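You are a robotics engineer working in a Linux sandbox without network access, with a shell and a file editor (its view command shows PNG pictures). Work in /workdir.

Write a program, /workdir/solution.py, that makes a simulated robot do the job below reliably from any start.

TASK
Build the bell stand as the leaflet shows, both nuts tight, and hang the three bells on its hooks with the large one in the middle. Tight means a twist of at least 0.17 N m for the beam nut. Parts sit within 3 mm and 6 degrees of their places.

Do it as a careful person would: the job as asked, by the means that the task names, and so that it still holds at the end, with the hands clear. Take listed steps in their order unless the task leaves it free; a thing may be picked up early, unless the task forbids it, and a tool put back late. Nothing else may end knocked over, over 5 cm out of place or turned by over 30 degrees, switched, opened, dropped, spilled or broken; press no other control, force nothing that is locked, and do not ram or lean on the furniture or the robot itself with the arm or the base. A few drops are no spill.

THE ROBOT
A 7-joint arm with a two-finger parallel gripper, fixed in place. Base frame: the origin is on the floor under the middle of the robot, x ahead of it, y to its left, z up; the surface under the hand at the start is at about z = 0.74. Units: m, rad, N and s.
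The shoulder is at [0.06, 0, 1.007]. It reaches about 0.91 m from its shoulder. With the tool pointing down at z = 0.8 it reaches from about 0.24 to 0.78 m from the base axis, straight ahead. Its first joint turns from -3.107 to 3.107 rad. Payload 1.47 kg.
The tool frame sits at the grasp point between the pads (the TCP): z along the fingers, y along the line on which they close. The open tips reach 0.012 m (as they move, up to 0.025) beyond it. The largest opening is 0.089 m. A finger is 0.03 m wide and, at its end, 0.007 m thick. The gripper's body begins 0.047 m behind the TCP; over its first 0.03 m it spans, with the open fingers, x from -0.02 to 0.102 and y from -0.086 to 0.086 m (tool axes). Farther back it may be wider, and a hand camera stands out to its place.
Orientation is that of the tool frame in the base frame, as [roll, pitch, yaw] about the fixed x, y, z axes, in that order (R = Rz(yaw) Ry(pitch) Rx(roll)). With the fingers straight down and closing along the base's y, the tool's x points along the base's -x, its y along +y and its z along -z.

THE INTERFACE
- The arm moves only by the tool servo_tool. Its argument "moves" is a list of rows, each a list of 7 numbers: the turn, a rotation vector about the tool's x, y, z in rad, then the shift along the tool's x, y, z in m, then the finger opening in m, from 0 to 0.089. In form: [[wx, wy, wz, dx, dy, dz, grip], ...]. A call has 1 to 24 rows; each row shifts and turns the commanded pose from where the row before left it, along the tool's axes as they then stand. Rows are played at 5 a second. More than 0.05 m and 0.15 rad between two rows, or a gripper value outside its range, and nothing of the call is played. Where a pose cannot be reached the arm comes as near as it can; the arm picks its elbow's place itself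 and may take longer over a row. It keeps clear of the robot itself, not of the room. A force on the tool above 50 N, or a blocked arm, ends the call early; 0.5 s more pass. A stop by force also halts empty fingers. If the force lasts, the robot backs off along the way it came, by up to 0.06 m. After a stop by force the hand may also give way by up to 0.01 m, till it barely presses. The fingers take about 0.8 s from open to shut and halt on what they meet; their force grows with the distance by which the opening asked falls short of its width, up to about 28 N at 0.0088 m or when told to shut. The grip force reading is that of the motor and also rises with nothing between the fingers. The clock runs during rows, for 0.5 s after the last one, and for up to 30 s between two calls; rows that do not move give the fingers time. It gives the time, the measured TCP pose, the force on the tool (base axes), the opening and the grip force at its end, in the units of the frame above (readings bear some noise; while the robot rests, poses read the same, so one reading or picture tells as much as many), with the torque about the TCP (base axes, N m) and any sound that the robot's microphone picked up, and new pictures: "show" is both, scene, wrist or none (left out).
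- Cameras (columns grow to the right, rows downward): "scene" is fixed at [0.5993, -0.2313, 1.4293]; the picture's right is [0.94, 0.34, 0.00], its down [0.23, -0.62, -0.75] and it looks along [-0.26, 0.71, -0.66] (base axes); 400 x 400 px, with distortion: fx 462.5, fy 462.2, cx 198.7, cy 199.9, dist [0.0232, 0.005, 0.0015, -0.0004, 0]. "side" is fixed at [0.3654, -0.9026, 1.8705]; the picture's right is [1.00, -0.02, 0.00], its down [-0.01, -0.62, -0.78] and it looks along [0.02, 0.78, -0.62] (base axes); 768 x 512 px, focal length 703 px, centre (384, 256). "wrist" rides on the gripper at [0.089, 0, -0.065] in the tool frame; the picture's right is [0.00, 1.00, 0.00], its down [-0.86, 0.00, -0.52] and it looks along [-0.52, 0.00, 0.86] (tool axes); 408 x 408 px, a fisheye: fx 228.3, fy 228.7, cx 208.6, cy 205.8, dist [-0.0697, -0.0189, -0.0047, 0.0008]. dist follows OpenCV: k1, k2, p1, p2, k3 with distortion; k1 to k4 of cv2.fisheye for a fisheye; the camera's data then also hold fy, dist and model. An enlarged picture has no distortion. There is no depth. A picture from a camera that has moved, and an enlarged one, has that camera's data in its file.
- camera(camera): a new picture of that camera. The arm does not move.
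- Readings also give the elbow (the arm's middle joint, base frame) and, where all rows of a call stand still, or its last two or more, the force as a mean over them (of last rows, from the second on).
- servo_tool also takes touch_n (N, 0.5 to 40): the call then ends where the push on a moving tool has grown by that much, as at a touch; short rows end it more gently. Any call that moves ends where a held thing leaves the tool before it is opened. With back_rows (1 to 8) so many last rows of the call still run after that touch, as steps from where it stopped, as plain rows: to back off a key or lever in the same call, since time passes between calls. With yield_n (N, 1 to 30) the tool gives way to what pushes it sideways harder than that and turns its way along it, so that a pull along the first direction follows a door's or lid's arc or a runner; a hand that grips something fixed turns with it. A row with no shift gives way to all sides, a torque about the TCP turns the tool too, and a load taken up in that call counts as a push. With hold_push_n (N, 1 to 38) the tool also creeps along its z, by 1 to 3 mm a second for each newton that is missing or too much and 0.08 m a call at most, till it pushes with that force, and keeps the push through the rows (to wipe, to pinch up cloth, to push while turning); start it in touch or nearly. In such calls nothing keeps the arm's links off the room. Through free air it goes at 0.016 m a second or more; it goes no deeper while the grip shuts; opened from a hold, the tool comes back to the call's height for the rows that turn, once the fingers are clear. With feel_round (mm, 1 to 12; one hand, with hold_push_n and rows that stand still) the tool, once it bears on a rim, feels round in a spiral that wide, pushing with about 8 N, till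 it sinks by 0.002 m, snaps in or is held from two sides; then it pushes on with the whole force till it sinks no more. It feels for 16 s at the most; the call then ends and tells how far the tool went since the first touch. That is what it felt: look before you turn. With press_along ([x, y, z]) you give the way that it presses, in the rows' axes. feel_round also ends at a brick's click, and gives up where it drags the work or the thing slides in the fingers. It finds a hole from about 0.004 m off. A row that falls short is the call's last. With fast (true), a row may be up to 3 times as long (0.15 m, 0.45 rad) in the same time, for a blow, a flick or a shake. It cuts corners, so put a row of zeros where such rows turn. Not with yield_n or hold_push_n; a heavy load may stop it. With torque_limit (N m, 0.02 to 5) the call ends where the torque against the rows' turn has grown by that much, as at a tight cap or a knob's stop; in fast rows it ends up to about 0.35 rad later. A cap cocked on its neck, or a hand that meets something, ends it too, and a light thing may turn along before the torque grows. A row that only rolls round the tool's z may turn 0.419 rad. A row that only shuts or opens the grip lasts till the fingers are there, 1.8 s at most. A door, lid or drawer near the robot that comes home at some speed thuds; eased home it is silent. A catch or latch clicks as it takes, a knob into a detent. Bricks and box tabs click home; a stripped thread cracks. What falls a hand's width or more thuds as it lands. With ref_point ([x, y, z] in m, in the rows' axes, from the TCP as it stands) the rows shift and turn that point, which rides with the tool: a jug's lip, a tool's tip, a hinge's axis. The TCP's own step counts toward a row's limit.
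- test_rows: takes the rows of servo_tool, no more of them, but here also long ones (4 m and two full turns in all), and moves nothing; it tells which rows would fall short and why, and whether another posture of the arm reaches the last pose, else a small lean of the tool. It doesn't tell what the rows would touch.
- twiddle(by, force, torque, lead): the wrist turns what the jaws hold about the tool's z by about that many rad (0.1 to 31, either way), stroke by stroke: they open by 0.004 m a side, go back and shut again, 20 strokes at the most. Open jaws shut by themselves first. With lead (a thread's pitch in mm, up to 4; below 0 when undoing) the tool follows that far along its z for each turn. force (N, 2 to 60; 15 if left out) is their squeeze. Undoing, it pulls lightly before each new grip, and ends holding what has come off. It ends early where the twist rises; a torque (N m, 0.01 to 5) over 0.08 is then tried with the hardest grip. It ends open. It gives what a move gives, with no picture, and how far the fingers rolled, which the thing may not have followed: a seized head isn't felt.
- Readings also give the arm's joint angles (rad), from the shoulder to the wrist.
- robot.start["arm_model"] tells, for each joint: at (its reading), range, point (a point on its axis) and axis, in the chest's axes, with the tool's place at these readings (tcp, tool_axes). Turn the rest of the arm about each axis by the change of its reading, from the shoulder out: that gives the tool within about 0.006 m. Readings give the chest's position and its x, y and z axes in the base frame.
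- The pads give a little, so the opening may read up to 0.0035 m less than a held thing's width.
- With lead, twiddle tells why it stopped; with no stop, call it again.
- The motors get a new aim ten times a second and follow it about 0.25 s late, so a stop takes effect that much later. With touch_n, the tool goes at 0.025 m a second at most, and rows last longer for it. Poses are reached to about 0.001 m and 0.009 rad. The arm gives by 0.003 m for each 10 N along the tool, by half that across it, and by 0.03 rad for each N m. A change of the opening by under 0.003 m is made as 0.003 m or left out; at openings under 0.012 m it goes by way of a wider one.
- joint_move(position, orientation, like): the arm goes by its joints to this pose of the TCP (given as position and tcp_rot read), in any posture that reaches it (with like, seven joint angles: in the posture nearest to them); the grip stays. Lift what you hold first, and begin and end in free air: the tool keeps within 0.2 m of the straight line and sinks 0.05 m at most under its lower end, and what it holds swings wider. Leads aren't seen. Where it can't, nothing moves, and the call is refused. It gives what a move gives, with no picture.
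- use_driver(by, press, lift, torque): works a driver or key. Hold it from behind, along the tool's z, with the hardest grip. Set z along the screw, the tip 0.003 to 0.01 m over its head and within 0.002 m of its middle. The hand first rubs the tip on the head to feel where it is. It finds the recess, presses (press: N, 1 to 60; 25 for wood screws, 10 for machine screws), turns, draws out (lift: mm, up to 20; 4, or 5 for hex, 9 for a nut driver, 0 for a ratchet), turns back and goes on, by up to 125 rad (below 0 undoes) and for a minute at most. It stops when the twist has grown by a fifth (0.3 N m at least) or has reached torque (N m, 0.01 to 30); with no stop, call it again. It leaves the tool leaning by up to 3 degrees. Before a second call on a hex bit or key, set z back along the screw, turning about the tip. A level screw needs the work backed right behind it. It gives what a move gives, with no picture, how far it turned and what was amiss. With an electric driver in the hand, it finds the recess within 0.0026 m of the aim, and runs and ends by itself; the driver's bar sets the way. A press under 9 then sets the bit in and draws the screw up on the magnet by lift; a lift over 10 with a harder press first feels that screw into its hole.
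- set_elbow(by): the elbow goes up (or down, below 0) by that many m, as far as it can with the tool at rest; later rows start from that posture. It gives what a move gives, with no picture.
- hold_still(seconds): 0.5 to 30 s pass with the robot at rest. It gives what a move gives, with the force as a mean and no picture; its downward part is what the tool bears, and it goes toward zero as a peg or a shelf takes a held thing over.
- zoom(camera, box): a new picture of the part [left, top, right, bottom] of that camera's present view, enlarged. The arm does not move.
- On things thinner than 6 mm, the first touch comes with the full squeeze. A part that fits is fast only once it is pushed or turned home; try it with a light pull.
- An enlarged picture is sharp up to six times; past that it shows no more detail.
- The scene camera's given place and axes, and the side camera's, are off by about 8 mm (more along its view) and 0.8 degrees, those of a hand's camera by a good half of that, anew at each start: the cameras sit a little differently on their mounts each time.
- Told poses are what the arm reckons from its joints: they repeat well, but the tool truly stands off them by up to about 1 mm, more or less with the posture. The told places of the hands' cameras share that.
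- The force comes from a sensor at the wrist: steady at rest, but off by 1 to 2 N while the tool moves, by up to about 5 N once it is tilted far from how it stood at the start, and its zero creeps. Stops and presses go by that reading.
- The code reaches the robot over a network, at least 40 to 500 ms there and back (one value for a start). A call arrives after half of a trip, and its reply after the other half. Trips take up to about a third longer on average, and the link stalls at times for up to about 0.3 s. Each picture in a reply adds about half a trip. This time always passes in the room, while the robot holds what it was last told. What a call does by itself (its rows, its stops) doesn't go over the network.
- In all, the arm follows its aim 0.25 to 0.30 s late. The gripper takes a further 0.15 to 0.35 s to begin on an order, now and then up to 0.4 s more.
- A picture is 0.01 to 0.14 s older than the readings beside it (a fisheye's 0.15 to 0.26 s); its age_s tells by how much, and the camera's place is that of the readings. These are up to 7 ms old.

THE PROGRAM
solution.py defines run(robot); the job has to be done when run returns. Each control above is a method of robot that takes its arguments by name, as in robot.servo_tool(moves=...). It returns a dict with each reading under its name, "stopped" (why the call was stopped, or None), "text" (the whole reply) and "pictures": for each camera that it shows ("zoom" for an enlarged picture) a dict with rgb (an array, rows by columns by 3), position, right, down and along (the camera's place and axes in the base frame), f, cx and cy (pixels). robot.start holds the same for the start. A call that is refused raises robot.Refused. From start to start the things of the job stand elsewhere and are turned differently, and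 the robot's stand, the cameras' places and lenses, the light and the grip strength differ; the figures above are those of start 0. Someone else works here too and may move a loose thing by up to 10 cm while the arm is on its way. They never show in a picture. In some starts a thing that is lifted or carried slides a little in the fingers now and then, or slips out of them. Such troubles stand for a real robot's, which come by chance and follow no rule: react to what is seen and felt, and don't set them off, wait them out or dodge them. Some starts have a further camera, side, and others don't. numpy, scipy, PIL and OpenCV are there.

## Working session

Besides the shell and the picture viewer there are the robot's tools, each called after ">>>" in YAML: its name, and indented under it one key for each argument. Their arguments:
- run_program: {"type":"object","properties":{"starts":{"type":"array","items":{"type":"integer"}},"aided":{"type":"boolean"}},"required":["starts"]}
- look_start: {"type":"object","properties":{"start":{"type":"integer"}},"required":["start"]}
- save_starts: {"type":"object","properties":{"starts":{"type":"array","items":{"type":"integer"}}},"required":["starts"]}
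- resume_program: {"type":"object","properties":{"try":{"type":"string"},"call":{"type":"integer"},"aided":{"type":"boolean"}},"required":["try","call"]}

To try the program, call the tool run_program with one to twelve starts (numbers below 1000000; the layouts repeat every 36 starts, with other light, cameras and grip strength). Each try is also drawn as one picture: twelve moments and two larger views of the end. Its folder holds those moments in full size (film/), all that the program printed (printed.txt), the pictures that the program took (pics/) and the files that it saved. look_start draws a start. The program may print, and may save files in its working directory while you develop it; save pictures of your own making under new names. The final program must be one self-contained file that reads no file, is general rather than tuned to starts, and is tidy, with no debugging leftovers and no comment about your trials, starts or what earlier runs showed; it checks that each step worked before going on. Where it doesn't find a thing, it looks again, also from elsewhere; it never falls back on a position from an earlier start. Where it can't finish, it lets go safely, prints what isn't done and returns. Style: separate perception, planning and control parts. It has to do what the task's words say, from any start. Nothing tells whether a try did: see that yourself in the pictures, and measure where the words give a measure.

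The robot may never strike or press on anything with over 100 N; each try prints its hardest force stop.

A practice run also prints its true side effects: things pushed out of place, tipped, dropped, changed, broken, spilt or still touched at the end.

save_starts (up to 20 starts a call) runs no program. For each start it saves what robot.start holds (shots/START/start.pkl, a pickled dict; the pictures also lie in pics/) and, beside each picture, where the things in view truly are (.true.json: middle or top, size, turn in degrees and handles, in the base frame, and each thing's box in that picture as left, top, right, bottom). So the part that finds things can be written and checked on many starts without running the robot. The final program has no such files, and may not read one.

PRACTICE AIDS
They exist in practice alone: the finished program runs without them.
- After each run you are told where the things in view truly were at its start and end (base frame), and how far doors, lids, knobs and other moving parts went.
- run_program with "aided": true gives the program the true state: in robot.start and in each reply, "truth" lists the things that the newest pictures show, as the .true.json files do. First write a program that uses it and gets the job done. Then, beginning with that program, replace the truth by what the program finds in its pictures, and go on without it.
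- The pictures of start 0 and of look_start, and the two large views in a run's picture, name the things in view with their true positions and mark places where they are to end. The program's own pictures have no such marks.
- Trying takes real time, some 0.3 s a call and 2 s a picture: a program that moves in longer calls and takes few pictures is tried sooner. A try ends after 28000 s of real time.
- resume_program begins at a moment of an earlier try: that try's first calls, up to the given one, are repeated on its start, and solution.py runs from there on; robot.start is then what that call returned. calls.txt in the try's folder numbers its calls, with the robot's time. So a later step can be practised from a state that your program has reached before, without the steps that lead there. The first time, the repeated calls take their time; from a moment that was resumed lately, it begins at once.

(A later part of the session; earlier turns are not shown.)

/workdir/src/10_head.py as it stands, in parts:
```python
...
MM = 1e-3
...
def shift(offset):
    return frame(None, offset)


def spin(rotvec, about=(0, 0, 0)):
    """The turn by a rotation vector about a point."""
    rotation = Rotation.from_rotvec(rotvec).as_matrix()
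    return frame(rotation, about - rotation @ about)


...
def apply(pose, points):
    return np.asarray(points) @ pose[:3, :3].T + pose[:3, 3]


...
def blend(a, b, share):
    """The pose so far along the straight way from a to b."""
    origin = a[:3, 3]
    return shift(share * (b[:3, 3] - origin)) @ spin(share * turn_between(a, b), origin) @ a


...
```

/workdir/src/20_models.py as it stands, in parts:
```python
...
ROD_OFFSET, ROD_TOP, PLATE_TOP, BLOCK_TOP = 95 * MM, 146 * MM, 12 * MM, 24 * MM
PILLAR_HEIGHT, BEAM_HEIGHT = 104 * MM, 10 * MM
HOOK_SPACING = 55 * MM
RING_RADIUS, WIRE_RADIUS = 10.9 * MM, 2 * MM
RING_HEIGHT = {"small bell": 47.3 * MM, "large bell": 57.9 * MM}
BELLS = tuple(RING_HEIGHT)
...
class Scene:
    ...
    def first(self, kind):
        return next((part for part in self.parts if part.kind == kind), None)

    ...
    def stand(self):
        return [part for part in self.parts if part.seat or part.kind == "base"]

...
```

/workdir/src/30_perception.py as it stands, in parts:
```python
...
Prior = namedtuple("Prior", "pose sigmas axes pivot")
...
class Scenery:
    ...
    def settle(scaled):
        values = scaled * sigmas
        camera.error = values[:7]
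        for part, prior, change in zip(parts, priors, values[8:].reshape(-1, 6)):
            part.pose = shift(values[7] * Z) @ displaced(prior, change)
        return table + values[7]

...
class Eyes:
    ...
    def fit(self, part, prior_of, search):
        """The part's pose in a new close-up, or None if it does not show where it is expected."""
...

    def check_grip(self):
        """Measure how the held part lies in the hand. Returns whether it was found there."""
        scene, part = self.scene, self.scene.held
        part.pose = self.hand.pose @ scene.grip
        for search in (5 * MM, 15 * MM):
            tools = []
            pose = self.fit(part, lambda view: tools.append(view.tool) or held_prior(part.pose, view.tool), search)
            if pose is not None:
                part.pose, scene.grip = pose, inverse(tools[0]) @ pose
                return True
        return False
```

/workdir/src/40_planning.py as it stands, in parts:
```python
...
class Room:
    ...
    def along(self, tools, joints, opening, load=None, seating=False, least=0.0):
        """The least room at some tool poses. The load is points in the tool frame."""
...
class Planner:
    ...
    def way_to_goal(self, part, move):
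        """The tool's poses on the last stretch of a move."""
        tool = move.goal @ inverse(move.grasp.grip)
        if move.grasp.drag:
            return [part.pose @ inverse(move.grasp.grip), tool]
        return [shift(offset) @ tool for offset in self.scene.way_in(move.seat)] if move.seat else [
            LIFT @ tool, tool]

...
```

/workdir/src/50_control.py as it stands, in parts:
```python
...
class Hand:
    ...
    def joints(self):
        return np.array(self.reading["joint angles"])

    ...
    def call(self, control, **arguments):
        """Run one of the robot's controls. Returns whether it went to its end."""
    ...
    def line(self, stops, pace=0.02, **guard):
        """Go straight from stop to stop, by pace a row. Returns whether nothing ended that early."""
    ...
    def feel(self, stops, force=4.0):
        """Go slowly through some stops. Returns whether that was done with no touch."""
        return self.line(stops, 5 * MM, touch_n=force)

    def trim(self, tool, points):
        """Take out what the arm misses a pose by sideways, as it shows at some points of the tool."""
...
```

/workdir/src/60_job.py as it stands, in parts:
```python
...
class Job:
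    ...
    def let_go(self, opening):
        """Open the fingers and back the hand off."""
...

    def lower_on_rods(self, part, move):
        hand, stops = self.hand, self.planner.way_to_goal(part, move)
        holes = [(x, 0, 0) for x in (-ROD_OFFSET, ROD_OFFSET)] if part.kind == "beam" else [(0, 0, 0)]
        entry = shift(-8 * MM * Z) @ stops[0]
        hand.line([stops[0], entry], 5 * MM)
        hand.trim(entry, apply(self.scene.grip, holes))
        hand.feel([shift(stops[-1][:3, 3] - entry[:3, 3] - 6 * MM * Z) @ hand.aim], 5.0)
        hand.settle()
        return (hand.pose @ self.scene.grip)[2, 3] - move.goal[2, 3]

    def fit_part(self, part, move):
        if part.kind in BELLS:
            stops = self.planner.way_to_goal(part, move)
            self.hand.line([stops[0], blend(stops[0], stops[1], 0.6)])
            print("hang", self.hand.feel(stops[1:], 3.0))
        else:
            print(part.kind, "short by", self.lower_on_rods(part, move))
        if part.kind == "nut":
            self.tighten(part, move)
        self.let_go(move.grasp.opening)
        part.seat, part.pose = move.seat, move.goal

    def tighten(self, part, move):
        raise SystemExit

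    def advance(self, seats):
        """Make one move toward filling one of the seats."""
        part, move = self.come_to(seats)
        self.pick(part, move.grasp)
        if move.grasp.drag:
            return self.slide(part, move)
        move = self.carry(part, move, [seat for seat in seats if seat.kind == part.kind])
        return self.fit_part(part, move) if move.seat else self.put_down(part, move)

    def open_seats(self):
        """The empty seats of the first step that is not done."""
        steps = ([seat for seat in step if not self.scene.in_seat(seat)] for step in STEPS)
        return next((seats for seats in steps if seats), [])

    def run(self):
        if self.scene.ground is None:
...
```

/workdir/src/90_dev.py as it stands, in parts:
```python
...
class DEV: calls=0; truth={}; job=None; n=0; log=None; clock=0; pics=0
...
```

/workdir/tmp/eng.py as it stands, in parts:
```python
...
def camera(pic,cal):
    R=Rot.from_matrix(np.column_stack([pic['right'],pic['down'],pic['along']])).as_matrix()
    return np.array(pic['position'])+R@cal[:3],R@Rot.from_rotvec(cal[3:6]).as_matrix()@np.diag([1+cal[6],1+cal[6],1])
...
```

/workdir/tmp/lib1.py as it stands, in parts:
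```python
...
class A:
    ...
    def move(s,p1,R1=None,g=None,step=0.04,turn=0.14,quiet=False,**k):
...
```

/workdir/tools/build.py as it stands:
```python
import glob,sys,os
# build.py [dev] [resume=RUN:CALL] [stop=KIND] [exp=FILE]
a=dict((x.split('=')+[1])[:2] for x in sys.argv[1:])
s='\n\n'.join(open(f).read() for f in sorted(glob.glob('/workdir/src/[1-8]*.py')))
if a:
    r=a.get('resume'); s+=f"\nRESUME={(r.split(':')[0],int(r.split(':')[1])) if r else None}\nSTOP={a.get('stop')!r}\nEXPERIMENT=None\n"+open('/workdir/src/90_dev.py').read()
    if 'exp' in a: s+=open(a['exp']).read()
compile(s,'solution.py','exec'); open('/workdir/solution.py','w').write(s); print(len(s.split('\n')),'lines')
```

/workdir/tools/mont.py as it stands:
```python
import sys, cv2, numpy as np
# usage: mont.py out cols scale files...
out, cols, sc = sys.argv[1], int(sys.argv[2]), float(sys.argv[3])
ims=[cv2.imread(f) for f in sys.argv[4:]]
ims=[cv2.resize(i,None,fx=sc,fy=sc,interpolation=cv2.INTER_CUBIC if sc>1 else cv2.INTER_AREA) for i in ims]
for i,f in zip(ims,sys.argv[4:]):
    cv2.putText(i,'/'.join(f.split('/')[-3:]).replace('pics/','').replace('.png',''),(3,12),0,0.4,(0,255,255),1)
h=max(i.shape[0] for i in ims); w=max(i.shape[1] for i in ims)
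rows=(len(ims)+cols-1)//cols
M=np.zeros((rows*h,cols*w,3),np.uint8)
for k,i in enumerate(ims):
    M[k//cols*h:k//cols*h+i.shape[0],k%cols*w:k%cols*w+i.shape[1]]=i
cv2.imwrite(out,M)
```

```bash
cd /workdir && head -12 runs/013_start4/printed.txt
```

```text
shut 0.0248 [-0.1, 0.11, -0.03] [0.6, 1.0, 0.0]
[3.136, -0.03, 0.494] [-0.04, 0.11, 0.23] [0.0, 0.7, 0.1]
[3.136, -0.029, 0.475] [-0.05, 0.13, 0.08] [0.8, 0.5, 0.0]
[3.138, -0.03, 0.456] [-0.19, 0.11, 0.18] [0.9, 0.7, 0.2]
[3.138, -0.03, 0.436] [-0.14, 0.09, 0.08] [0.5, 0.8, 0.0]
[3.138, -0.03, 0.41] [-0.15, 0.1, 0.08] [0.7, 0.8, -0.1]
[3.14, -0.03, 0.395] [-0.05, 0.12, 0.08] [0.6, 0.9, 0.1]
[3.14, -0.03, 0.374] [-0.06, 0.06, 0.14] [0.8, 0.8, 0.2]
[3.14, -0.03, 0.351] [-0.12, 0.02, 0.12] [0.3, 0.7, 0.6]
pushed [('bell stand base', [0.507, 0.203, 0.813], -86.0, 0), ('beam nut', [0.513, 0.108, 0.894], -115.0, 0)]
[3.14, -0.03, 0.363] [-0.15, 0.05, -0.1] [0.9, 1.4, 0.1]
[-3.141, -0.031, 0.39] [-0.17, 0.06, -0.06] [0.3, 1.1, 0.1]
```

View /workdir/runs/013_start4/film.png

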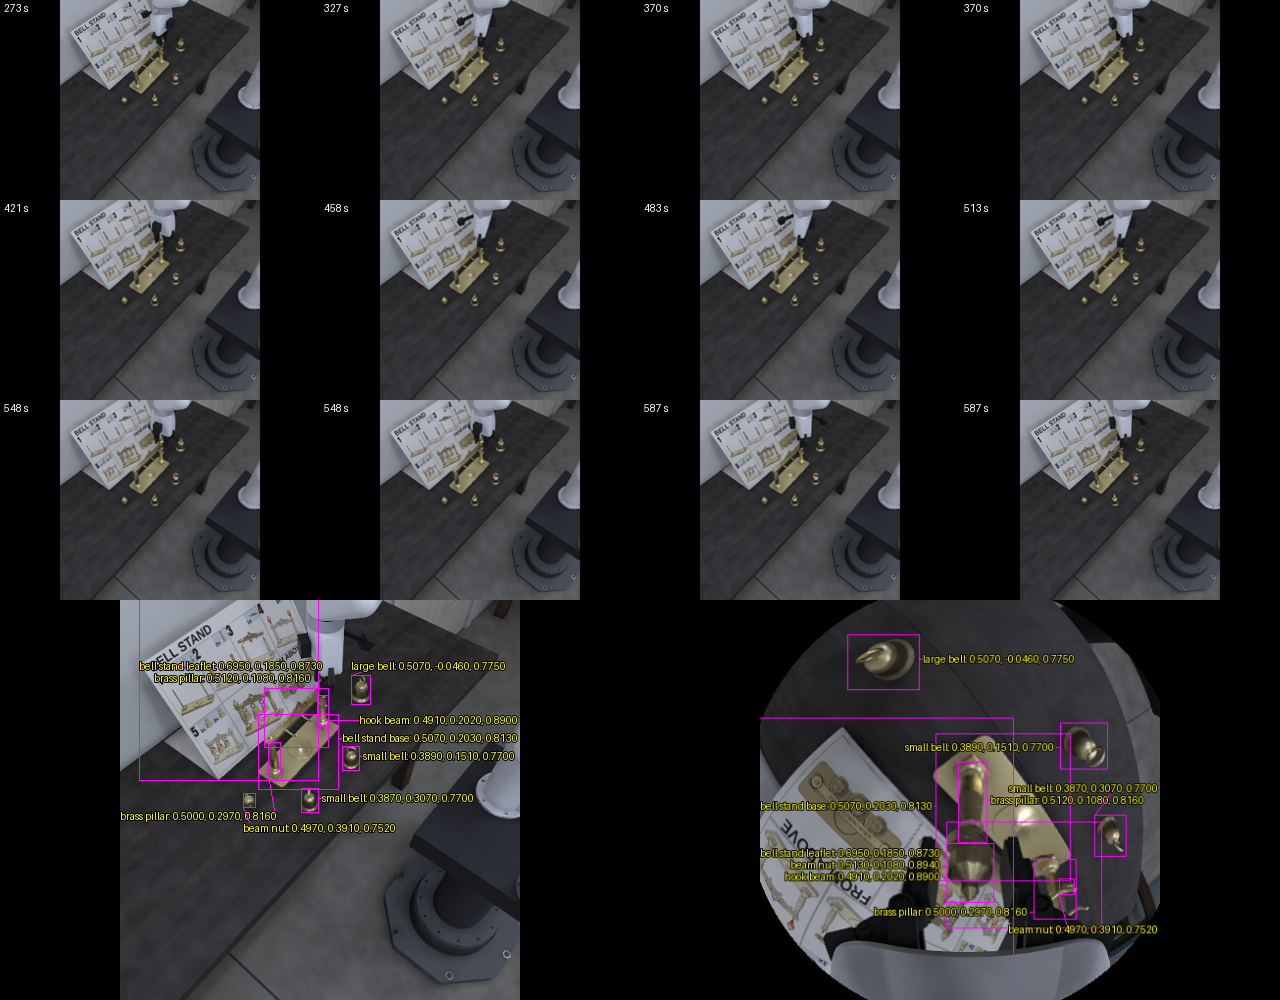

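```bash
cd /workdir && cp runs/012_start4/dbg/state_0184.pkl runs/012_start4/dbg/state_0182.pkl; cat > tmp/e1.py <<'E'

def EXPERIMENT(job):
    h=job.hand; r=h.robot
    def show():
        p=r.camera(camera='wrist')
        return [(t['centre'][2],t['yaw']) for t in DEV.last if 'nut' in t['name'] and abs(t['centre'][1]-.15)<.1]
    for tq in (0.04,0.06,0.08,0.11,0.14,0.17,0.2,0.23,0.25,0.25,0.28,0.31):
        h.call('twiddle',by=3.0 if tq<.05 else 1.0,torque=tq,lead=0.5)
        print(tq,h.reading['fingers rolled'],h.reading['strokes'],h.reading['stopped'],show())
E
python3 tools/build.py dev resume=012_start4:182 exp=tmp/e1.py
```

```text
1871 lines
```

>>> resume_program:
  try: "012_start4"
  call: 182
  aided: true

```text
start 4: the program ran to its end; ended at 627 s after 25 calls; force stops 0; side effects: none; picture: runs/014_start4/film.png
truly, at the start (base frame, m): bell stand base middle [0.507, 0.203, 0.813], turned -86.0 degrees; hook beam middle [0.486, 0.569, 0.762], turned 84.0 degrees; brass pillar middle [0.364, 0.405, 0.792], turned 93.0 degrees; brass pillar middle [0.588, 0.512, 0.792], turned 91.0 degrees; small bell middle [0.387, 0.307, 0.77], turned -58.0 degrees; large bell middle [0.507, -0.046, 0.775], turned -18.0 degrees; small bell middle [0.389, 0.151, 0.77], turned -158.0 degrees; beam nut middle [0.386, 0.665, 0.752], turned -131.0 degrees; beam nut middle [0.497, 0.391, 0.752], turned -30.0 degrees; bell stand leaflet middle [0.695, 0.185, 0.873], turned -89.0 degrees
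truly, at the end (base frame, m): bell stand base middle [0.507, 0.203, 0.813], turned -86.0 degrees; hook beam middle [0.491, 0.202, 0.89], turned -86.0 degrees; brass pillar middle [0.512, 0.108, 0.816], turned 82.0 degrees; brass pillar middle [0.5, 0.297, 0.816], turned 154.0 degrees; small bell middle [0.387, 0.307, 0.77], turned -58.0 degrees; large bell middle [0.507, -0.046, 0.775], turned -18.0 degrees; small bell middle [0.389, 0.151, 0.77], turned -158.0 degrees; beam nut middle [0.513, 0.108, 0.894], turned -116.0 degrees; beam nut middle [0.497, 0.391, 0.752], turned -30.0 degrees; bell stand leaflet middle [0.695, 0.185, 0.873], turned -89.0 degrees
0.04 1.466 3 the twist at the wrist rose to the torque asked for [(0.894, -79.0)]
0.06 0.017 2 the twist at the wrist rose to the torque asked for [(0.894, -86.0)]
0.08 0.017 2 the twist at the wrist rose to the torque asked for [(0.894, -90.0)]
0.11 0.017 2 the twist at the wrist rose to the torque asked for [(0.894, -96.0)]
0.14 0.017 2 the twist at the wrist rose to the torque asked for [(0.894, -99.0)]
0.17 0.017 2 the twist at the wrist rose to the torque asked for [(0.894, -101.0)]
0.2 0.209 2 the twist at the wrist rose to the torque asked for [(0.894, -108.0)]
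0.23 0.995 3 None [(0.894, -112.0)]
0.25 0.995 2 None [(0.894, -113.0)]
0.25 0.995 3 None [(0.894, -114.0)]
0.28 0.995 2 None [(0.894, -114.0)]
0.31 0.995 2 None [(0.894, -116.0)]
```

```bash
cd /workdir
python3 - <<'E'
import re
p='/workdir/src/60_job.py'; s=open(p).read()
a=s.index('    def lower_on_rods'); 
s=s[:a]+'''    def lower_on_rods(self, part, move):
        hand, stops = self.hand, self.planner.way_to_goal(part, move)
        holes = [(x, 0, 0) for x in (-ROD_OFFSET, ROD_OFFSET)] if part.kind == "beam" else [(0, 0, 0)]
        entry = shift(-8 * MM * Z) @ stops[0]
        hand.line([stops[0], entry], 5 * MM)
        hand.trim(entry, apply(self.scene.grip, holes))
        self.way_out = [stops[0]]
        hand.feel([shift(stops[-1][:3, 3] - entry[:3, 3] - 6 * MM * Z) @ hand.aim], 5.0)
        hand.settle()
        return (hand.pose @ self.scene.grip)[2, 3] - move.goal[2, 3]

    def fit_part(self, part, move):
        if part.kind in BELLS:
            stops = self.planner.way_to_goal(part, move)
            self.hand.line([stops[0], blend(stops[0], stops[1], 0.6)])
            self.eyes.check_grip()
            self.eyes.locate_seated(self.scene.first("beam"))
            print("hang", self.hand.feel(stops[1:], 3.0))
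        else:
            print(part.kind, "short by", round(1e3 * self.lower_on_rods(part, move), 1), self.hand.reading["grasp_force"])
        if part.kind == "nut":
            self.tighten(part, move)
        self.let_go(move.grasp.opening)
        part.seat, part.pose = move.seat, move.goal
        print("seen", self.eyes.locate_seated(part))

    def tighten(self, part, move):
        hand = self.hand
        left = (hand.pose @ self.scene.grip)[2, 3] - move.goal[2, 3]
        turn = min(2.0, 2.5 - hand.joints[6])
        hand.line([hand.aim @ spin(turn * Z) @ shift(turn / (2 * np.pi) * PITCH * Z)])
        seated = hand.aim
        caught = not hand.line([shift(3 * MM * Z) @ hand.aim], 0.5 * MM, touch_n=3.0)
        hand.line([seated], 5 * MM)
        print("turn", turn, "caught", caught)
        left -= turn / (2 * np.pi) * PITCH
        for by in (19.0, left / PITCH * 2 * np.pi - 19.0 + 5):
            if not hand.twist(by, 0.19, PITCH):
                break
        print("rolled", hand.reading["fingers rolled"], hand.reading["stopped"])
        hand.twist(1.5, 0.3, 0.1 * MM)
        print("rolled", hand.reading["fingers rolled"], hand.reading["stopped"])
        hand.twist(0.8, 0.19, 0.1 * MM)
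        print("rolled", hand.reading["fingers rolled"], hand.reading["stopped"])

'''+s[s.index('    def advance'):]
open(p,'w').write(s)
p='/workdir/src/50_control.py'; s=open(p).read()
s+='''
    def twist(self, angle, torque, lead):
        """Turn what is between the fingers, stroke by stroke. Returns whether it met no stop."""
        free = self.call("twiddle", by=float(np.clip(angle, -31, 31)), torque=torque, lead=lead / MM)
        self.aim, self.opening = self.pose, self.width
        return free
'''
open(p,'w').write(s)
p='/workdir/src/20_models.py'; s=open(p).read()
s=s.replace("HOOK_SPACING = 55 * MM\n","HOOK_SPACING, PITCH = 55 * MM, 1 * MM\n")
open(p,'w').write(s)
p='/workdir/src/30_perception.py'; s=open(p).read()
s=s.replace('''    def check_grip(self):''','''    def locate_seated(self, part):
        """Measure a part that is on the stand. Returns its pose, or None if it does not show."""
        swing = 0.1 if part.kind in BELLS else 0.005
        sigmas = np.array([1.5 * MM, 1.5 * MM, 3 * MM, swing, swing, 1e-4 if part.shape.turned else swing])
        pose = self.fit(part, lambda view: Prior(part.pose, sigmas, np.eye(3), part.centre), 4 * MM)
        return None if pose is None else ((pose - part.pose)[:3, 3] * 1e3).round(1)

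    def check_grip(self):''')
open(p,'w').write(s)
E
python3 tools/build.py dev
```

```text
1895 lines
```

>>> run_program:
  starts: [4,0,1]
  aided: true

```text
start 4: the program ran to its end; ended at 558 s after 251 calls; force stops 0; side effects: bs nut1 is still touched; picture: runs/015_start4/film.png
truly, at the start (base frame, m): bell stand base middle [0.507, 0.203, 0.813], turned -86.0 degrees; hook beam middle [0.486, 0.569, 0.762], turned 84.0 degrees; brass pillar middle [0.364, 0.405, 0.792], turned 93.0 degrees; brass pillar middle [0.588, 0.512, 0.792], turned 91.0 degrees; small bell middle [0.387, 0.307, 0.77], turned -58.0 degrees; large bell middle [0.507, -0.046, 0.775], turned -18.0 degrees; small bell middle [0.389, 0.151, 0.77], turned -158.0 degrees; beam nut middle [0.386, 0.665, 0.752], turned -131.0 degrees; beam nut middle [0.497, 0.391, 0.752], turned -30.0 degrees; bell stand leaflet middle [0.695, 0.185, 0.873], turned -89.0 degrees
truly, at the end (base frame, m): bell stand base middle [0.507, 0.203, 0.813], turned -86.0 degrees; hook beam middle [0.491, 0.202, 0.89], turned -86.0 degrees; brass pillar middle [0.513, 0.108, 0.816], turned 81.0 degrees; brass pillar middle [0.501, 0.297, 0.816], turned 155.0 degrees; small bell middle [0.387, 0.307, 0.77], turned -58.0 degrees; large bell middle [0.507, -0.046, 0.775], turned -18.0 degrees; small bell middle [0.389, 0.151, 0.77], turned -158.0 degrees; beam nut middle [0.513, 0.108, 0.895], turned 11.0 degrees; beam nut middle [0.501, 0.297, 0.914], turned -56.0 degrees; bell stand leaflet middle [0.695, 0.185, 0.873], turned -89.0 degrees
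pillar short by 0.4 27.7
seen [-0.3  0.1 -0.2]
pillar short by 0.7 28.4
seen [ 0.2  0.1 -0.1]
beam short by 0.5 26.1
seen [0.7 0.1 0.4]
nut short by 6.7 27.4
turn 2.0 caught True
rolled 15.708 None
rolled 1.501 None
rolled 0.803 None
seen [-0.   0.1  0.3]
 call last):
  File "solution.py", line 1891, in run
    try: (EXPERIMENT or Job.run)(job)
         ~~~~~~~~~~~~~~~~~~~~~~~^^^^^
  File "solution.py", line 1773, in run
    self.advance(seats)
    ~~~~~~~~~~~~^^^^^^^
  File "solution.py", line 1834, in <lambda>
    h=lambda *a,**k:f(g,*a,**k)
                    ~^^^^^^^^^^
  File "solution.py", line 1879, in _
    try: return g(self,seats)
                ~^^^^^^^^^^^^
  File "solution.py", line 1761, in advance
    move = self.carry(part, move, [seat for seat in seats if seat.kind == part.kind])
  File "solution.py", line 1680, in carry
    raise Trouble(f"the {part.kind} is not in the hand")
<run_path>.Trouble: the nut is not in the hand

start 0: the program ran to its end; ended at 237 s after 154 calls; force stops 0; side effects: bs nut1 is still touched; picture: runs/015_start0/film.png
truly, at the start (base frame, m): bell stand base middle [0.398, 0.352, 0.813], turned -105.0 degrees; hook beam middle [0.194, 0.705, 0.762], turned 8.0 degrees; brass pillar middle [0.264, 0.543, 0.792], turned 26.0 degrees; brass pillar middle [0.346, 0.488, 0.792], turned 158.0 degrees; small bell middle [0.522, 0.185, 0.77], turned 5.0 degrees; large bell middle [0.611, 0.21, 0.775], turned 66.0 degrees; small bell middle [0.633, 0.291, 0.77], turned -118.0 degrees; beam nut middle [0.268, 0.428, 0.752], turned 4.0 degrees; beam nut middle [0.111, 0.555, 0.752], turned -142.0 degrees; bell stand leaflet middle [0.528, 0.567, 0.873], turned -46.0 degrees
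truly, at the end (base frame, m): bell stand base middle [0.398, 0.352, 0.813], turned -105.0 degrees; hook beam middle [0.413, 0.348, 0.89], turned 75.0 degrees; brass pillar middle [0.423, 0.443, 0.816], turned -131.0 degrees; brass pillar middle [0.372, 0.26, 0.816], turned 128.0 degrees; small bell middle [0.522, 0.185, 0.77], turned 5.0 degrees; large bell middle [0.611, 0.21, 0.775], turned 66.0 degrees; small bell middle [0.633, 0.291, 0.77], turned -118.0 degrees; beam nut middle [0.268, 0.428, 0.752], turned 4.0 degrees; beam nut middle [0.111, 0.555, 0.787], turned -136.0 degrees; bell stand leaflet middle [0.528, 0.567, 0.873], turned -46.0 degrees
pillar short by -0.6 27.9
seen [-0.3 -0.  -0.8]
pillar short by 63.8 27.9
seen [ 0.1 -0.3 -0.6]
beam short by -0.4 25.5
seen [-0.3  1.3 -0.3]
", line 1678, in carry
    self.travel(hover)
    ~~~~~~~~~~~^^^^^^^
  File "solution.py", line 1571, in travel
    if not hand.swing(pose, joints):
           ~~~~~~~~~~^^^^^^^^^^^^^^
  File "solution.py", line 1536, in swing
    return self.call("joint_move", position=tool[:3, 3].tolist(), orientation=orientation.tolist(),
           ~~~~~~~~~^^^^^^^^^^^^^^^^^^^^^^^^^^^^^^^^^^^^^^^^^^^^^^^^^^^^^^^^^^^^^^^^^^^^^^^^^^^^^^^
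                     like=joints.tolist())
                     ^^^^^^^^^^^^^^^^^^^^^
  File "solution.py", line 1497, in call
    raise Trouble(f"{control} was refused: {refusal}") from None
<run_path>.Trouble: joint_move was refused: it found no way there; nothing moved

start 1: the program ran to its end; ended at 115 s after 87 calls; force stops 0; side effects: bs pillar0 is still touched; picture: runs/015_start1/film.png
truly, at the start (base frame, m): bell stand base middle [0.445, 0.173, 0.813], turned 86.0 degrees; hook beam middle [0.619, 0.503, 0.762], turned 163.0 degrees; brass pillar middle [0.692, 0.377, 0.792], turned -6.0 degrees; brass pillar middle [0.42, 0.557, 0.792], turned 134.0 degrees; small bell middle [0.374, -0.013, 0.77], turned -167.0 degrees; large bell middle [0.59, -0.251, 0.775], turned -84.0 degrees; small bell middle [0.458, -0.081, 0.77], turned 26.0 degrees; beam nut middle [0.36, 0.174, 0.752], turned 141.0 degrees; beam nut middle [0.373, 0.459, 0.752], turned -168.0 degrees
truly, at the end (base frame, m): bell stand base middle [0.445, 0.173, 0.813], turned 86.0 degrees; hook beam middle [0.619, 0.503, 0.762], turned 163.0 degrees; brass pillar middle [0.692, 0.376, 0.827], turned -6.0 degrees; brass pillar middle [0.451, 0.267, 0.816], turned 70.0 degrees; small bell middle [0.374, -0.013, 0.77], turned -167.0 degrees; large bell middle [0.59, -0.251, 0.775], turned -84.0 degrees; small bell middle [0.458, -0.081, 0.77], turned 26.0 degrees; beam nut middle [0.36, 0.174, 0.752], turned 141.0 degrees; beam nut middle [0.373, 0.459, 0.752], turned -168.0 degrees; bell stand leaflet middle [0.649, 0.108, 0.873], turned -91.0 degrees
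pillar short by -0.0 24.0
seen [ 0.1 -0.4 -0.4]
^^^^^
  File "solution.py", line 1879, in _
    try: return g(self,seats)
                ~^^^^^^^^^^^^
  File "solution.py", line 1761, in advance
    move = self.carry(part, move, [seat for seat in seats if seat.kind == part.kind])
  File "solution.py", line 1678, in carry
    self.travel(hover)
    ~~~~~~~~~~~^^^^^^^
  File "solution.py", line 1569, in travel
    postures = np.array(self.planner.path(hand.joints, tool, round(max(hand.width, opening or 0), 3)))
                        ~~~~~~~~~~~~~~~~~^^^^^^^^^^^^^^^^^^^^^^^^^^^^^^^^^^^^^^^^^^^^^^^^^^^^^^^^^^^^
  File "solution.py", line 1464, in path
    raise Trouble("no clear path was found")
<run_path>.Trouble: no clear path was found
```

```bash
cd /workdir && cat > tools/lg.sh <<'E'
#!/bin/bash
# lg.sh RUN FROM TO [width] : log lines by call number
awk -v a=$2 -v b=$3 '{n=substr($1,2)+0; if(n>=a&&n<=b) print}' /workdir/runs/$1/log.txt | grep -v "hold_still  {'seconds': 0.5} .*q  $" | sed -E 's/ +/ /g; s/the force on the tool changed by as much as was asked.*/TOUCH/; s/, /,/g' | cut -c1-${4:-200}
E
chmod +x tools/lg.sh; tools/lg.sh 015_start4 166 192; tools/lg.sh 015_start4 240 260; echo; tools/lg.sh 015_start0 84 100;  tools/lg.sh 015_start0 140 160; echo; tools/lg.sh 015_start1 70 90
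```

```text
[166 272s] fit nut held [ 0.92 212. ] moved [ 0.3 -0.1 -0.2] [ 0.4 -0.2 -0.3] [0.4393,0.5153,0.7903] yaw 137.0 tilt 0.5 ERR [0.3,0.3,-0.7] true yaw -43.0 tilt 1
[167 276s] joint_move [0.5122,0.1092,0.9844] F [0.5,0.8,-1.0] T [-0.12,0.07,0.0] w 0.0248 28.0 q [0.28,-0.03,-0.04,2.02,-0.01,1.14,0.22] 
[168 278s] joint_move [0.512,0.1075,0.9249] F [0.6,0.8,-1.0] T [-0.12,0.09,0.0] w 0.0248 27.7 q [0.28,0.03,-0.04,2.14,-0.01,0.98,0.22] 
[170 279s] fit nut held [ 0.77 198.4 ] moved [ 0.5 -0.1 -0.6] [ 0.1 -0.1 -0.1] [0.5128,0.1076,0.9151] yaw 93.7 tilt 0.1 ERR [0.8,-0.4,0.1] true yaw -86.0 tilt 0
[171 279s] scan gone [] missing [] 0.2s
[172 279s] fit base [ 0.89 116. ] moved [ 0.6 -0.2 -0.1] [ 0. 0. -0.1] [0.5069,0.2024,0.8183] yaw 93.6 tilt 0.0 ERR [-0.1,-0.6,5.3] true yaw -86.0 tilt 0
[173 283s] servo_tool 3 [0.5122,0.1079,0.9163] F [0.6,0.7,-1.0] T [-0.1,0.09,0.0] w 0.0248 28.0 q 
[175 286s] servo_tool 4 {'touch_n': 5.0} [0.5125,0.1082,0.9106] F [0.2,1.0,0.4] T [-0.11,0.03,0.01] w 0.0248 27.7 q stopped in row 4: TOUCH
[177 291s] servo_tool 17 [0.5129,0.1085,0.9102] F [4.1,2.6,-2.7] T [-0.12,0.09,0.03] w 0.0248 27.7 q 
[178 294s] servo_tool 7 {'touch_n': 3.0} [0.5129,0.1085,0.9102] F [4.3,2.6,-1.2] T [-0.08,0.13,0.01] w 0.0248 27.5 q stopped in row 7: TOUCH
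[179 295s] servo_tool 1 [0.5125,0.1083,0.9103] F [5.2,4.0,-1.7] T [-0.1,0.15,-0.02] w 0.0248 28.1 q 
[180 356s] twiddle {'by': 19.0,'torque': 0.19,'lead': 1.0} [0.5128,0.108,0.9076] F [0.65,0.77,-0.31] T [-0.12,0.09,0.0] w 0.0381 0.0 q fingers rolled: 16.057 | strokes: 6
[181 418s] twiddle {'by': 26.047743879599004,'torque': 0.19,'lead': 1.0} [0.5129,0.1082,0.9044] F [0.44,0.89,-0.13] T [-0.14,0.07,0.0] w 0.0381 0.0 q fingers rolled: 15.708 | strokes: 6
[182 439s] twiddle {'by': 1.5,'torque': 0.3,'lead': 0.1} [0.5126,0.108,0.9045] F [0.52,0.42,-0.01] T [-0.12,0.04,0.0] w 0.0375 0.1 q fingers rolled: 1.501 | strokes: 2
[183 454s] twiddle {'by': 0.8,'torque': 0.19,'lead': 0.1} [0.5126,0.1094,0.9043] F [0.51,0.95,0.13] T [-0.14,0.06,0.0] w 0.0381 0.0 q fingers rolled: 0.803 | strokes: 2
[184 455s] servo_tool 3 [0.5126,0.1094,0.9043] F [0.41,0.87,0.08] T [-0.12,0.07,0.0] w 0.0381 0.0 q 
[185 458s] servo_tool 8 {'touch_n': 6.0} [0.5125,0.1089,0.9397] F [0.3,0.9,0.2] T [-0.15,0.05,0.0] w 0.0381 0.0 q 
[186 459s] servo_tool 2 [0.5124,0.1097,0.9744] F [0.5,1.2,-0.1] T [-0.18,0.07,0.01] w 0.0381 0.0 q 
[188 460s] fit nut [ 0.89 110.7 ] moved [-0. 0.1 0.3] [ 0. 0. -0.] [0.513,0.1077,0.8946] yaw 93.6 tilt 0.0 ERR [-0.0,-0.3,-0.4] true yaw 11.0 tilt 0
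[188 460s] ADVANCE ['second nut']
[188 460s] PLAN nut [0.5 0.391 0.752] lean 0 -> [0.46 0.424 0.752] lean 0 cost 4.7 0.8s
[189 464s] joint_move [0.4505,0.3544,0.9967] F [0.6,1.2,-0.2] T [-0.17,0.1,0.0] w 0.0381 0.0 q [0.7,0.18,0.04,1.74,-0.01,1.23,1.24] 
[190 465s] joint_move [0.4951,0.3934,0.8357] F [0.4,0.8,0.0] T [-0.11,0.06,0.01] w 0.0381 0.1 q [0.73,0.53,0.0,1.7,0.0,0.92,1.23] 
[240 537s] fit nut [ 0.9 396. ] moved [-0. 0.4 -0.1] [-0. 0. -0.] [0.4198,0.5183,0.7564] yaw -29.0 tilt 0.0 ERR [-0.2,-0.7,-0.6] true yaw 151.0 tilt 0
[241 540s] servo_tool 2 [0.4196,0.5188,0.8127] F [0.4,0.8,0.0] T [-0.11,0.07,0.01] w 0.0392 0.1 q 
[242 543s] servo_tool 10 {'touch_n': 4.0} [0.4197,0.5189,0.7666] F [0.5,1.1,0.1] T [-0.16,0.07,0.0] w 0.0392 0.0 q 
[243 545s] servo_tool 3 [0.4197,0.5189,0.7669] F [0.39,0.84,0.1] T [-0.17,0.09,0.01] w 0.0248 27.8 q 
[244 547s] servo_tool 4 [0.4196,0.5187,0.8017] F [0.5,0.9,-0.8] T [-0.12,0.07,0.01] w 0.0248 28.0 q 
[246 548s] fit nut held [ 0.96 214. ] moved [ 0.4 -0. -0.3] [ 0.2 -0.3 -0.4] [0.4197,0.5181,0.7914] yaw -28.7 tilt 0.3 ERR [-0.3,-0.9,0.4] true yaw 151.0 tilt 0
[247 550s] joint_move [0.4196,0.5189,0.8611] F [0.8,0.6,-0.4] T [-0.08,0.14,0.01] w 0.0248 27.3 q [0.97,0.65,-0.0,1.43,0.0,1.06,2.01] 
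[248 555s] joint_move [0.5003,0.2969,0.9244] F [0.7,0.8,-1.0] T [-0.1,0.11,0.01] w 0.0248 27.6 q [0.56,0.24,0.03,1.87,-0.0,1.02,-1.01] 
[250 556s] fit nut held BAD [ 0.41 70.9 ] moved [ 2.4 -0.1 -2.6] [ 0.7 2. -0. ] [0.5004,0.2995,0.9164] yaw 123.6 tilt 2.2 ERR [-0.6,2.5,2.4] true yaw -56.0 tilt 0
[251 556s] fit nut held BAD [ 0.35 72.5 ] moved [ 3.1 -0.2 -3.1] [ 0.8 3.6 -0.1] [0.5003,0.2997,0.9169] yaw 123.7 tilt 3.8 ERR [-0.7,2.7,2.9] true yaw -56.0 tilt 0
[251 556s] raise the nut is not in the hand
[251 556s] TROUBLE the nut is not in the hand
[251 556s] END cpu 27s pics 77

[84 130s] fit pillar [ 0.93 258. ] moved [1.3 2.6 0.1] [-0. 0.1 0. ] [0.2647,0.5436,0.7916] yaw 0.0 tilt 0.1 ERR [0.7,0.6,-0.4] true yaw 26.0 tilt 0
[85 132s] servo_tool 2 [0.2647,0.5436,0.8864] F [0.0,0.1,0.2] T [-0.01,-0.01,0.0] w 0.0329 0.0 q 
[86 135s] servo_tool 10 {'touch_n': 4.0} [0.2651,0.5436,0.8402] F [0.0,0.2,0.2] T [-0.01,0.0,0.0] w 0.0329 0.1 q 
[87 138s] servo_tool 3 [0.2651,0.5436,0.8406] F [0.01,0.18,0.18] T [-0.01,0.05,0.0] w 0.0185 28.4 q 
[88 139s] servo_tool 4 [0.2649,0.5433,0.8757] F [-0.3,0.3,-2.0] T [-0.02,-0.05,0.0] w 0.0185 28.0 q 
[90 141s] fit pillar held [ 0.89 203. ] moved [-0.4 0.2 0.6] [ 0.4 0.3 -0.1] [0.2652,0.5433,0.8259] yaw 0.1 tilt 0.5 ERR [0.2,0.3,-1.1] true yaw 26.0 tilt 0
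[91 143s] joint_move [0.265,0.5429,0.9948] F [0.2,0.1,-1.7] T [-0.01,0.04,0.0] w 0.0185 27.7 q [1.21,0.36,0.0,1.48,-0.0,1.29,-0.88] 
[92 147s] joint_move [0.4232,0.4439,0.9998] F [-0.1,0.3,-2.1] T [-0.03,-0.02,-0.01] w 0.0185 27.7 q [0.89,0.35,-0.0,1.5,0.0,1.31,1.41] 
[94 148s] fit pillar held [ 0.92 202.5 ] moved [ 0.7 0.1 -0.2] [-0. 0.3 0.1] [0.4226,0.4442,0.9496] yaw -150.3 tilt 0.4 ERR [-0.4,0.2,-1.4] true yaw -124.0 tilt 0
[95 148s] scan gone [] missing [] 0.1s
[96 148s] fit base [ 1. 138.] moved [ 1. 0.3 -0.1] [-0. -0. -0.] [0.3983,0.3522,0.8184] yaw 74.9 tilt 0.0 ERR [0.3,0.2,5.4] true yaw -105.0 tilt 0
[97 151s] servo_tool 3 [0.4245,0.4447,0.991] F [0.0,0.6,-2.0] T [-0.07,-0.01,0.0] w 0.0185 28.1 q 
[99 154s] servo_tool 1 [0.4237,0.4444,0.9907] F [0.2,0.6,-2.3] T [-0.07,0.02,0.0] w 0.0185 27.7 q 
[141 217s] fit beam [ 0.95 156.2 ] moved [-0.3 1.3 -0.3] [-0. 0. 0.1] [0.4136,0.349,0.8893] yaw 75.0 tilt 0.0 ERR [0.6,1.0,-0.7] true yaw 75.0 tilt 0
[141 217s] ADVANCE ['first nut','second nut']
[141 217s] PLAN nut [0.109 0.55 0.752] lean -30 -> [0.159 0.575 0.74 ] lean 62 cost 4.4 0.5s
[142 221s] joint_move [0.0757,0.5192,0.891] F [0.1,0.3,0.0] T [-0.02,0.03,-0.02] w 0.018 0.0 q [1.54,0.1,0.1,2.26,-0.8,0.57,-1.62] 
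[143 222s] joint_move [0.0761,0.5187,0.831] F [-0.6,0.6,0.4] T [-0.09,-0.02,-0.06] w 0.018 0.2 q [1.55,0.24,0.07,2.26,-1.01,0.48,-1.41] 
[144 224s] servo_tool 3 [0.0762,0.5191,0.8303] F [0.15,0.47,0.32] T [-0.06,0.05,-0.02] w 0.0389 0.1 q 
[146 225s] scan gone [] missing [] 0.1s
[147 225s] fit nut [ 0.93 383. ] moved [ 2.2 3.7 -0.1] [ 0.3 -0.3 -4.8] [0.1107,0.5552,0.7516] yaw -141.5 tilt 92.4 ERR [-0.3,0.2,-0.4] true yaw -142.0 tilt 93
[148 228s] servo_tool 2 [0.0841,0.534,0.8087] F [0.0,0.6,0.5] T [-0.08,0.05,-0.03] w 0.0389 0.2 q 
[149 231s] servo_tool 10 {'touch_n': 4.0} [0.1024,0.5483,0.7696] F [0.1,0.2,0.2] T [-0.02,0.04,-0.01] w 0.0389 0.1 q 
[150 233s] servo_tool 3 [0.1021,0.5482,0.7699] F [0.31,0.4,0.46] T [0.0,0.06,0.0] w 0.0247 27.8 q 
[151 235s] servo_tool 4 [0.1022,0.5481,0.8044] F [-0.1,0.3,-0.7] T [-0.03,0.02,-0.03] w 0.0247 27.6 q 
[153 236s] fit nut held [ 0.81 327. ] moved [-1.4 1. 0.3] [-1.1 -3.4 -0.1] [0.1111,0.5562,0.7857] yaw -140.7 tilt 95.8 ERR [0.1,1.2,-1.3] true yaw -136.0 tilt 93
[154 236s] REFUSED joint_move it found no way there; nothing moved
[154 236s] raise joint_move was refused: it found no way there; nothing moved
[154 236s] TROUBLE joint_move was refused: it found no way there; nothing moved
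[154 236s] END cpu 15s pics 45

[70 94s] servo_tool 3 {'touch_n': 5.0} [0.4515,0.2673,0.8638] F [0.2,0.3,-2.2] T [-0.06,0.04,0.0] w 0.0184 24.3 q stopped in row 3: TOUCH
[72 97s] servo_tool 3 [0.4511,0.267,0.8637] F [0.13,0.51,-0.5] T [-0.07,0.01,0.0] w 0.0329 0.0 q 
[73 99s] servo_tool 8 {'touch_n': 6.0} [0.4511,0.2668,0.8989] F [0.2,0.3,-0.2] T [-0.04,0.02,0.0] w 0.0329 0.1 q 
[74 100s] servo_tool 2 [0.451,0.2664,0.9344] F [0.2,0.3,0.1] T [-0.05,0.02,-0.01] w 0.0329 0.1 q 
[76 101s] fit pillar [ 0.95 131. ] moved [ 0.1 -0.4 -0.4] [ 0. -0.1 -0. ] [0.4511,0.2667,0.8146] yaw -63.8 tilt 0.1 ERR [0.1,-0.3,-1.4] true yaw 70.0 tilt 0
[76 101s] ADVANCE ['first pillar']
[76 101s] PLAN pillar [0.691 0.376 0.791] lean 45 -> first pillar lean 45 cost 4.9 0.3s
[77 104s] joint_move [0.5284,0.3798,1.042] F [-0.5,0.7,0.1] T [-0.08,-0.07,-0.04] w 0.0329 0.1 q [0.87,0.48,-0.05,1.23,-0.38,1.48,1.77] 
[78 105s] joint_move [0.6556,0.4113,0.8895] F [-0.5,0.1,-0.3] T [-0.02,-0.08,-0.01] w 0.0329 0.0 q [0.83,1.14,0.01,0.66,-0.8,1.45,1.78] 
[80 106s] scan gone [] missing [] 0.1s
[81 106s] fit pillar [ 0.98 274. ] moved [ 0.6 -0.5 -0.2] [-0. -0. -0.] [0.6915,0.3758,0.7908] yaw 0.0 tilt 0.1 ERR [-0.5,-1.2,-1.2] true yaw -6.0 tilt 0
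[82 108s] servo_tool 2 [0.669,0.3982,0.8728] F [-0.3,0.7,0.0] T [-0.1,-0.08,-0.08] w 0.0329 0.1 q 
[83 110s] servo_tool 10 {'touch_n': 4.0} [0.6912,0.3762,0.8408] F [-0.6,0.5,0.0] T [-0.06,-0.1,-0.04] w 0.0329 0.0 q 
[84 112s] servo_tool 3 [0.6911,0.3763,0.8408] F [-0.49,0.66,-0.11] T [-0.1,-0.11,-0.04] w 0.0184 24.2 q 
[85 114s] servo_tool 4 [0.6913,0.3762,0.875] F [-0.4,0.6,-2.5] T [-0.11,-0.1,-0.08] w 0.0184 24.0 q 
[87 115s] fit pillar held [ 0.96 168. ] moved [ 0.7 -0. -0.1] [-0.1 -0.1 0.1] [0.6916,0.3758,0.8266] yaw -0.2 tilt 0.0 ERR [-0.4,-0.2,-0.4] true yaw -6.0 tilt 0
[87 115s] raise no clear path was found
[87 115s] TROUBLE no clear path was found
[87 115s] END cpu 14s pics 30
```

```bash
cd /workdir && tools/lg.sh 015_start0 99 110; ls runs/015_start4/dbg | grep jpg | tail -8;  python3 tools/mont.py tmp/a.png 4 0.9 runs/015_start4/dbg/0170*.jpg runs/015_start4/dbg/0188*.jpg runs/015_start4/dbg/025*.jpg runs/015_start0/dbg/0153*.jpg runs/015_start0/dbg/0141*.jpg runs/015_start0/dbg/0094*.jpg runs/015_start0/dbg/0096*.jpg
```

```text
[99 154s] servo_tool 1 [0.4237,0.4444,0.9907] F [0.2,0.6,-2.3] T [-0.07,0.02,0.0] w 0.0185 27.7 q 
[101 156s] servo_tool 1 [0.4239,0.4444,0.991] F [0.2,0.5,-2.1] T [-0.06,0.03,0.0] w 0.0185 27.8 q 
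[103 159s] servo_tool 1 [0.4241,0.4445,0.9904] F [-0.3,0.4,-2.3] T [-0.06,-0.05,0.0] w 0.0185 27.7 q 
[104 163s] servo_tool 24 {'touch_n': 5.0} [0.4241,0.4443,0.9287] F [-0.6,-0.3,-2.0] T [-0.07,-0.03,0.0] w 0.0185 28.0 q stopped in row 15: TOUCH
[106 166s] servo_tool 3 [0.4243,0.4445,0.9288] F [-0.09,0.34,-0.55] T [-0.06,-0.01,0.0] w 0.0329 0.1 q 
[107 169s] servo_tool 7 {'touch_n': 6.0} [0.4246,0.4446,0.9639] F [0.0,0.3,-0.2] T [-0.04,0.0,-0.01] w 0.0329 0.1 q 
[108 170s] servo_tool 2 [0.4256,0.4449,0.999] F [0.2,0.4,-0.1] T [-0.05,0.03,0.0] w 0.0329 0.0 q 
[110 171s] fit pillar [ 0.95 96.4 ] moved [ 0.1 -0.3 -0.6] [ 0.1 -0.2 0. ] [0.4231,0.4436,0.8149] yaw -150.1 tilt 0.2 ERR [0.1,0.6,-1.1] true yaw -131.0 tilt 0
[110 171s] ADVANCE ['beam']
[110 171s] PLAN beam [0.191 0.702 0.761] lean 15 -> beam lean 15 cost 3.0 0.1s
0227_fitnut.jpg
0228_scan.jpg
0235_fitnut.jpg
0239_scan.jpg
0240_fitnut.jpg
0246_fitnut.jpg
0250_fitnutBAD.jpg
0251_fitnutBAD.jpg
```

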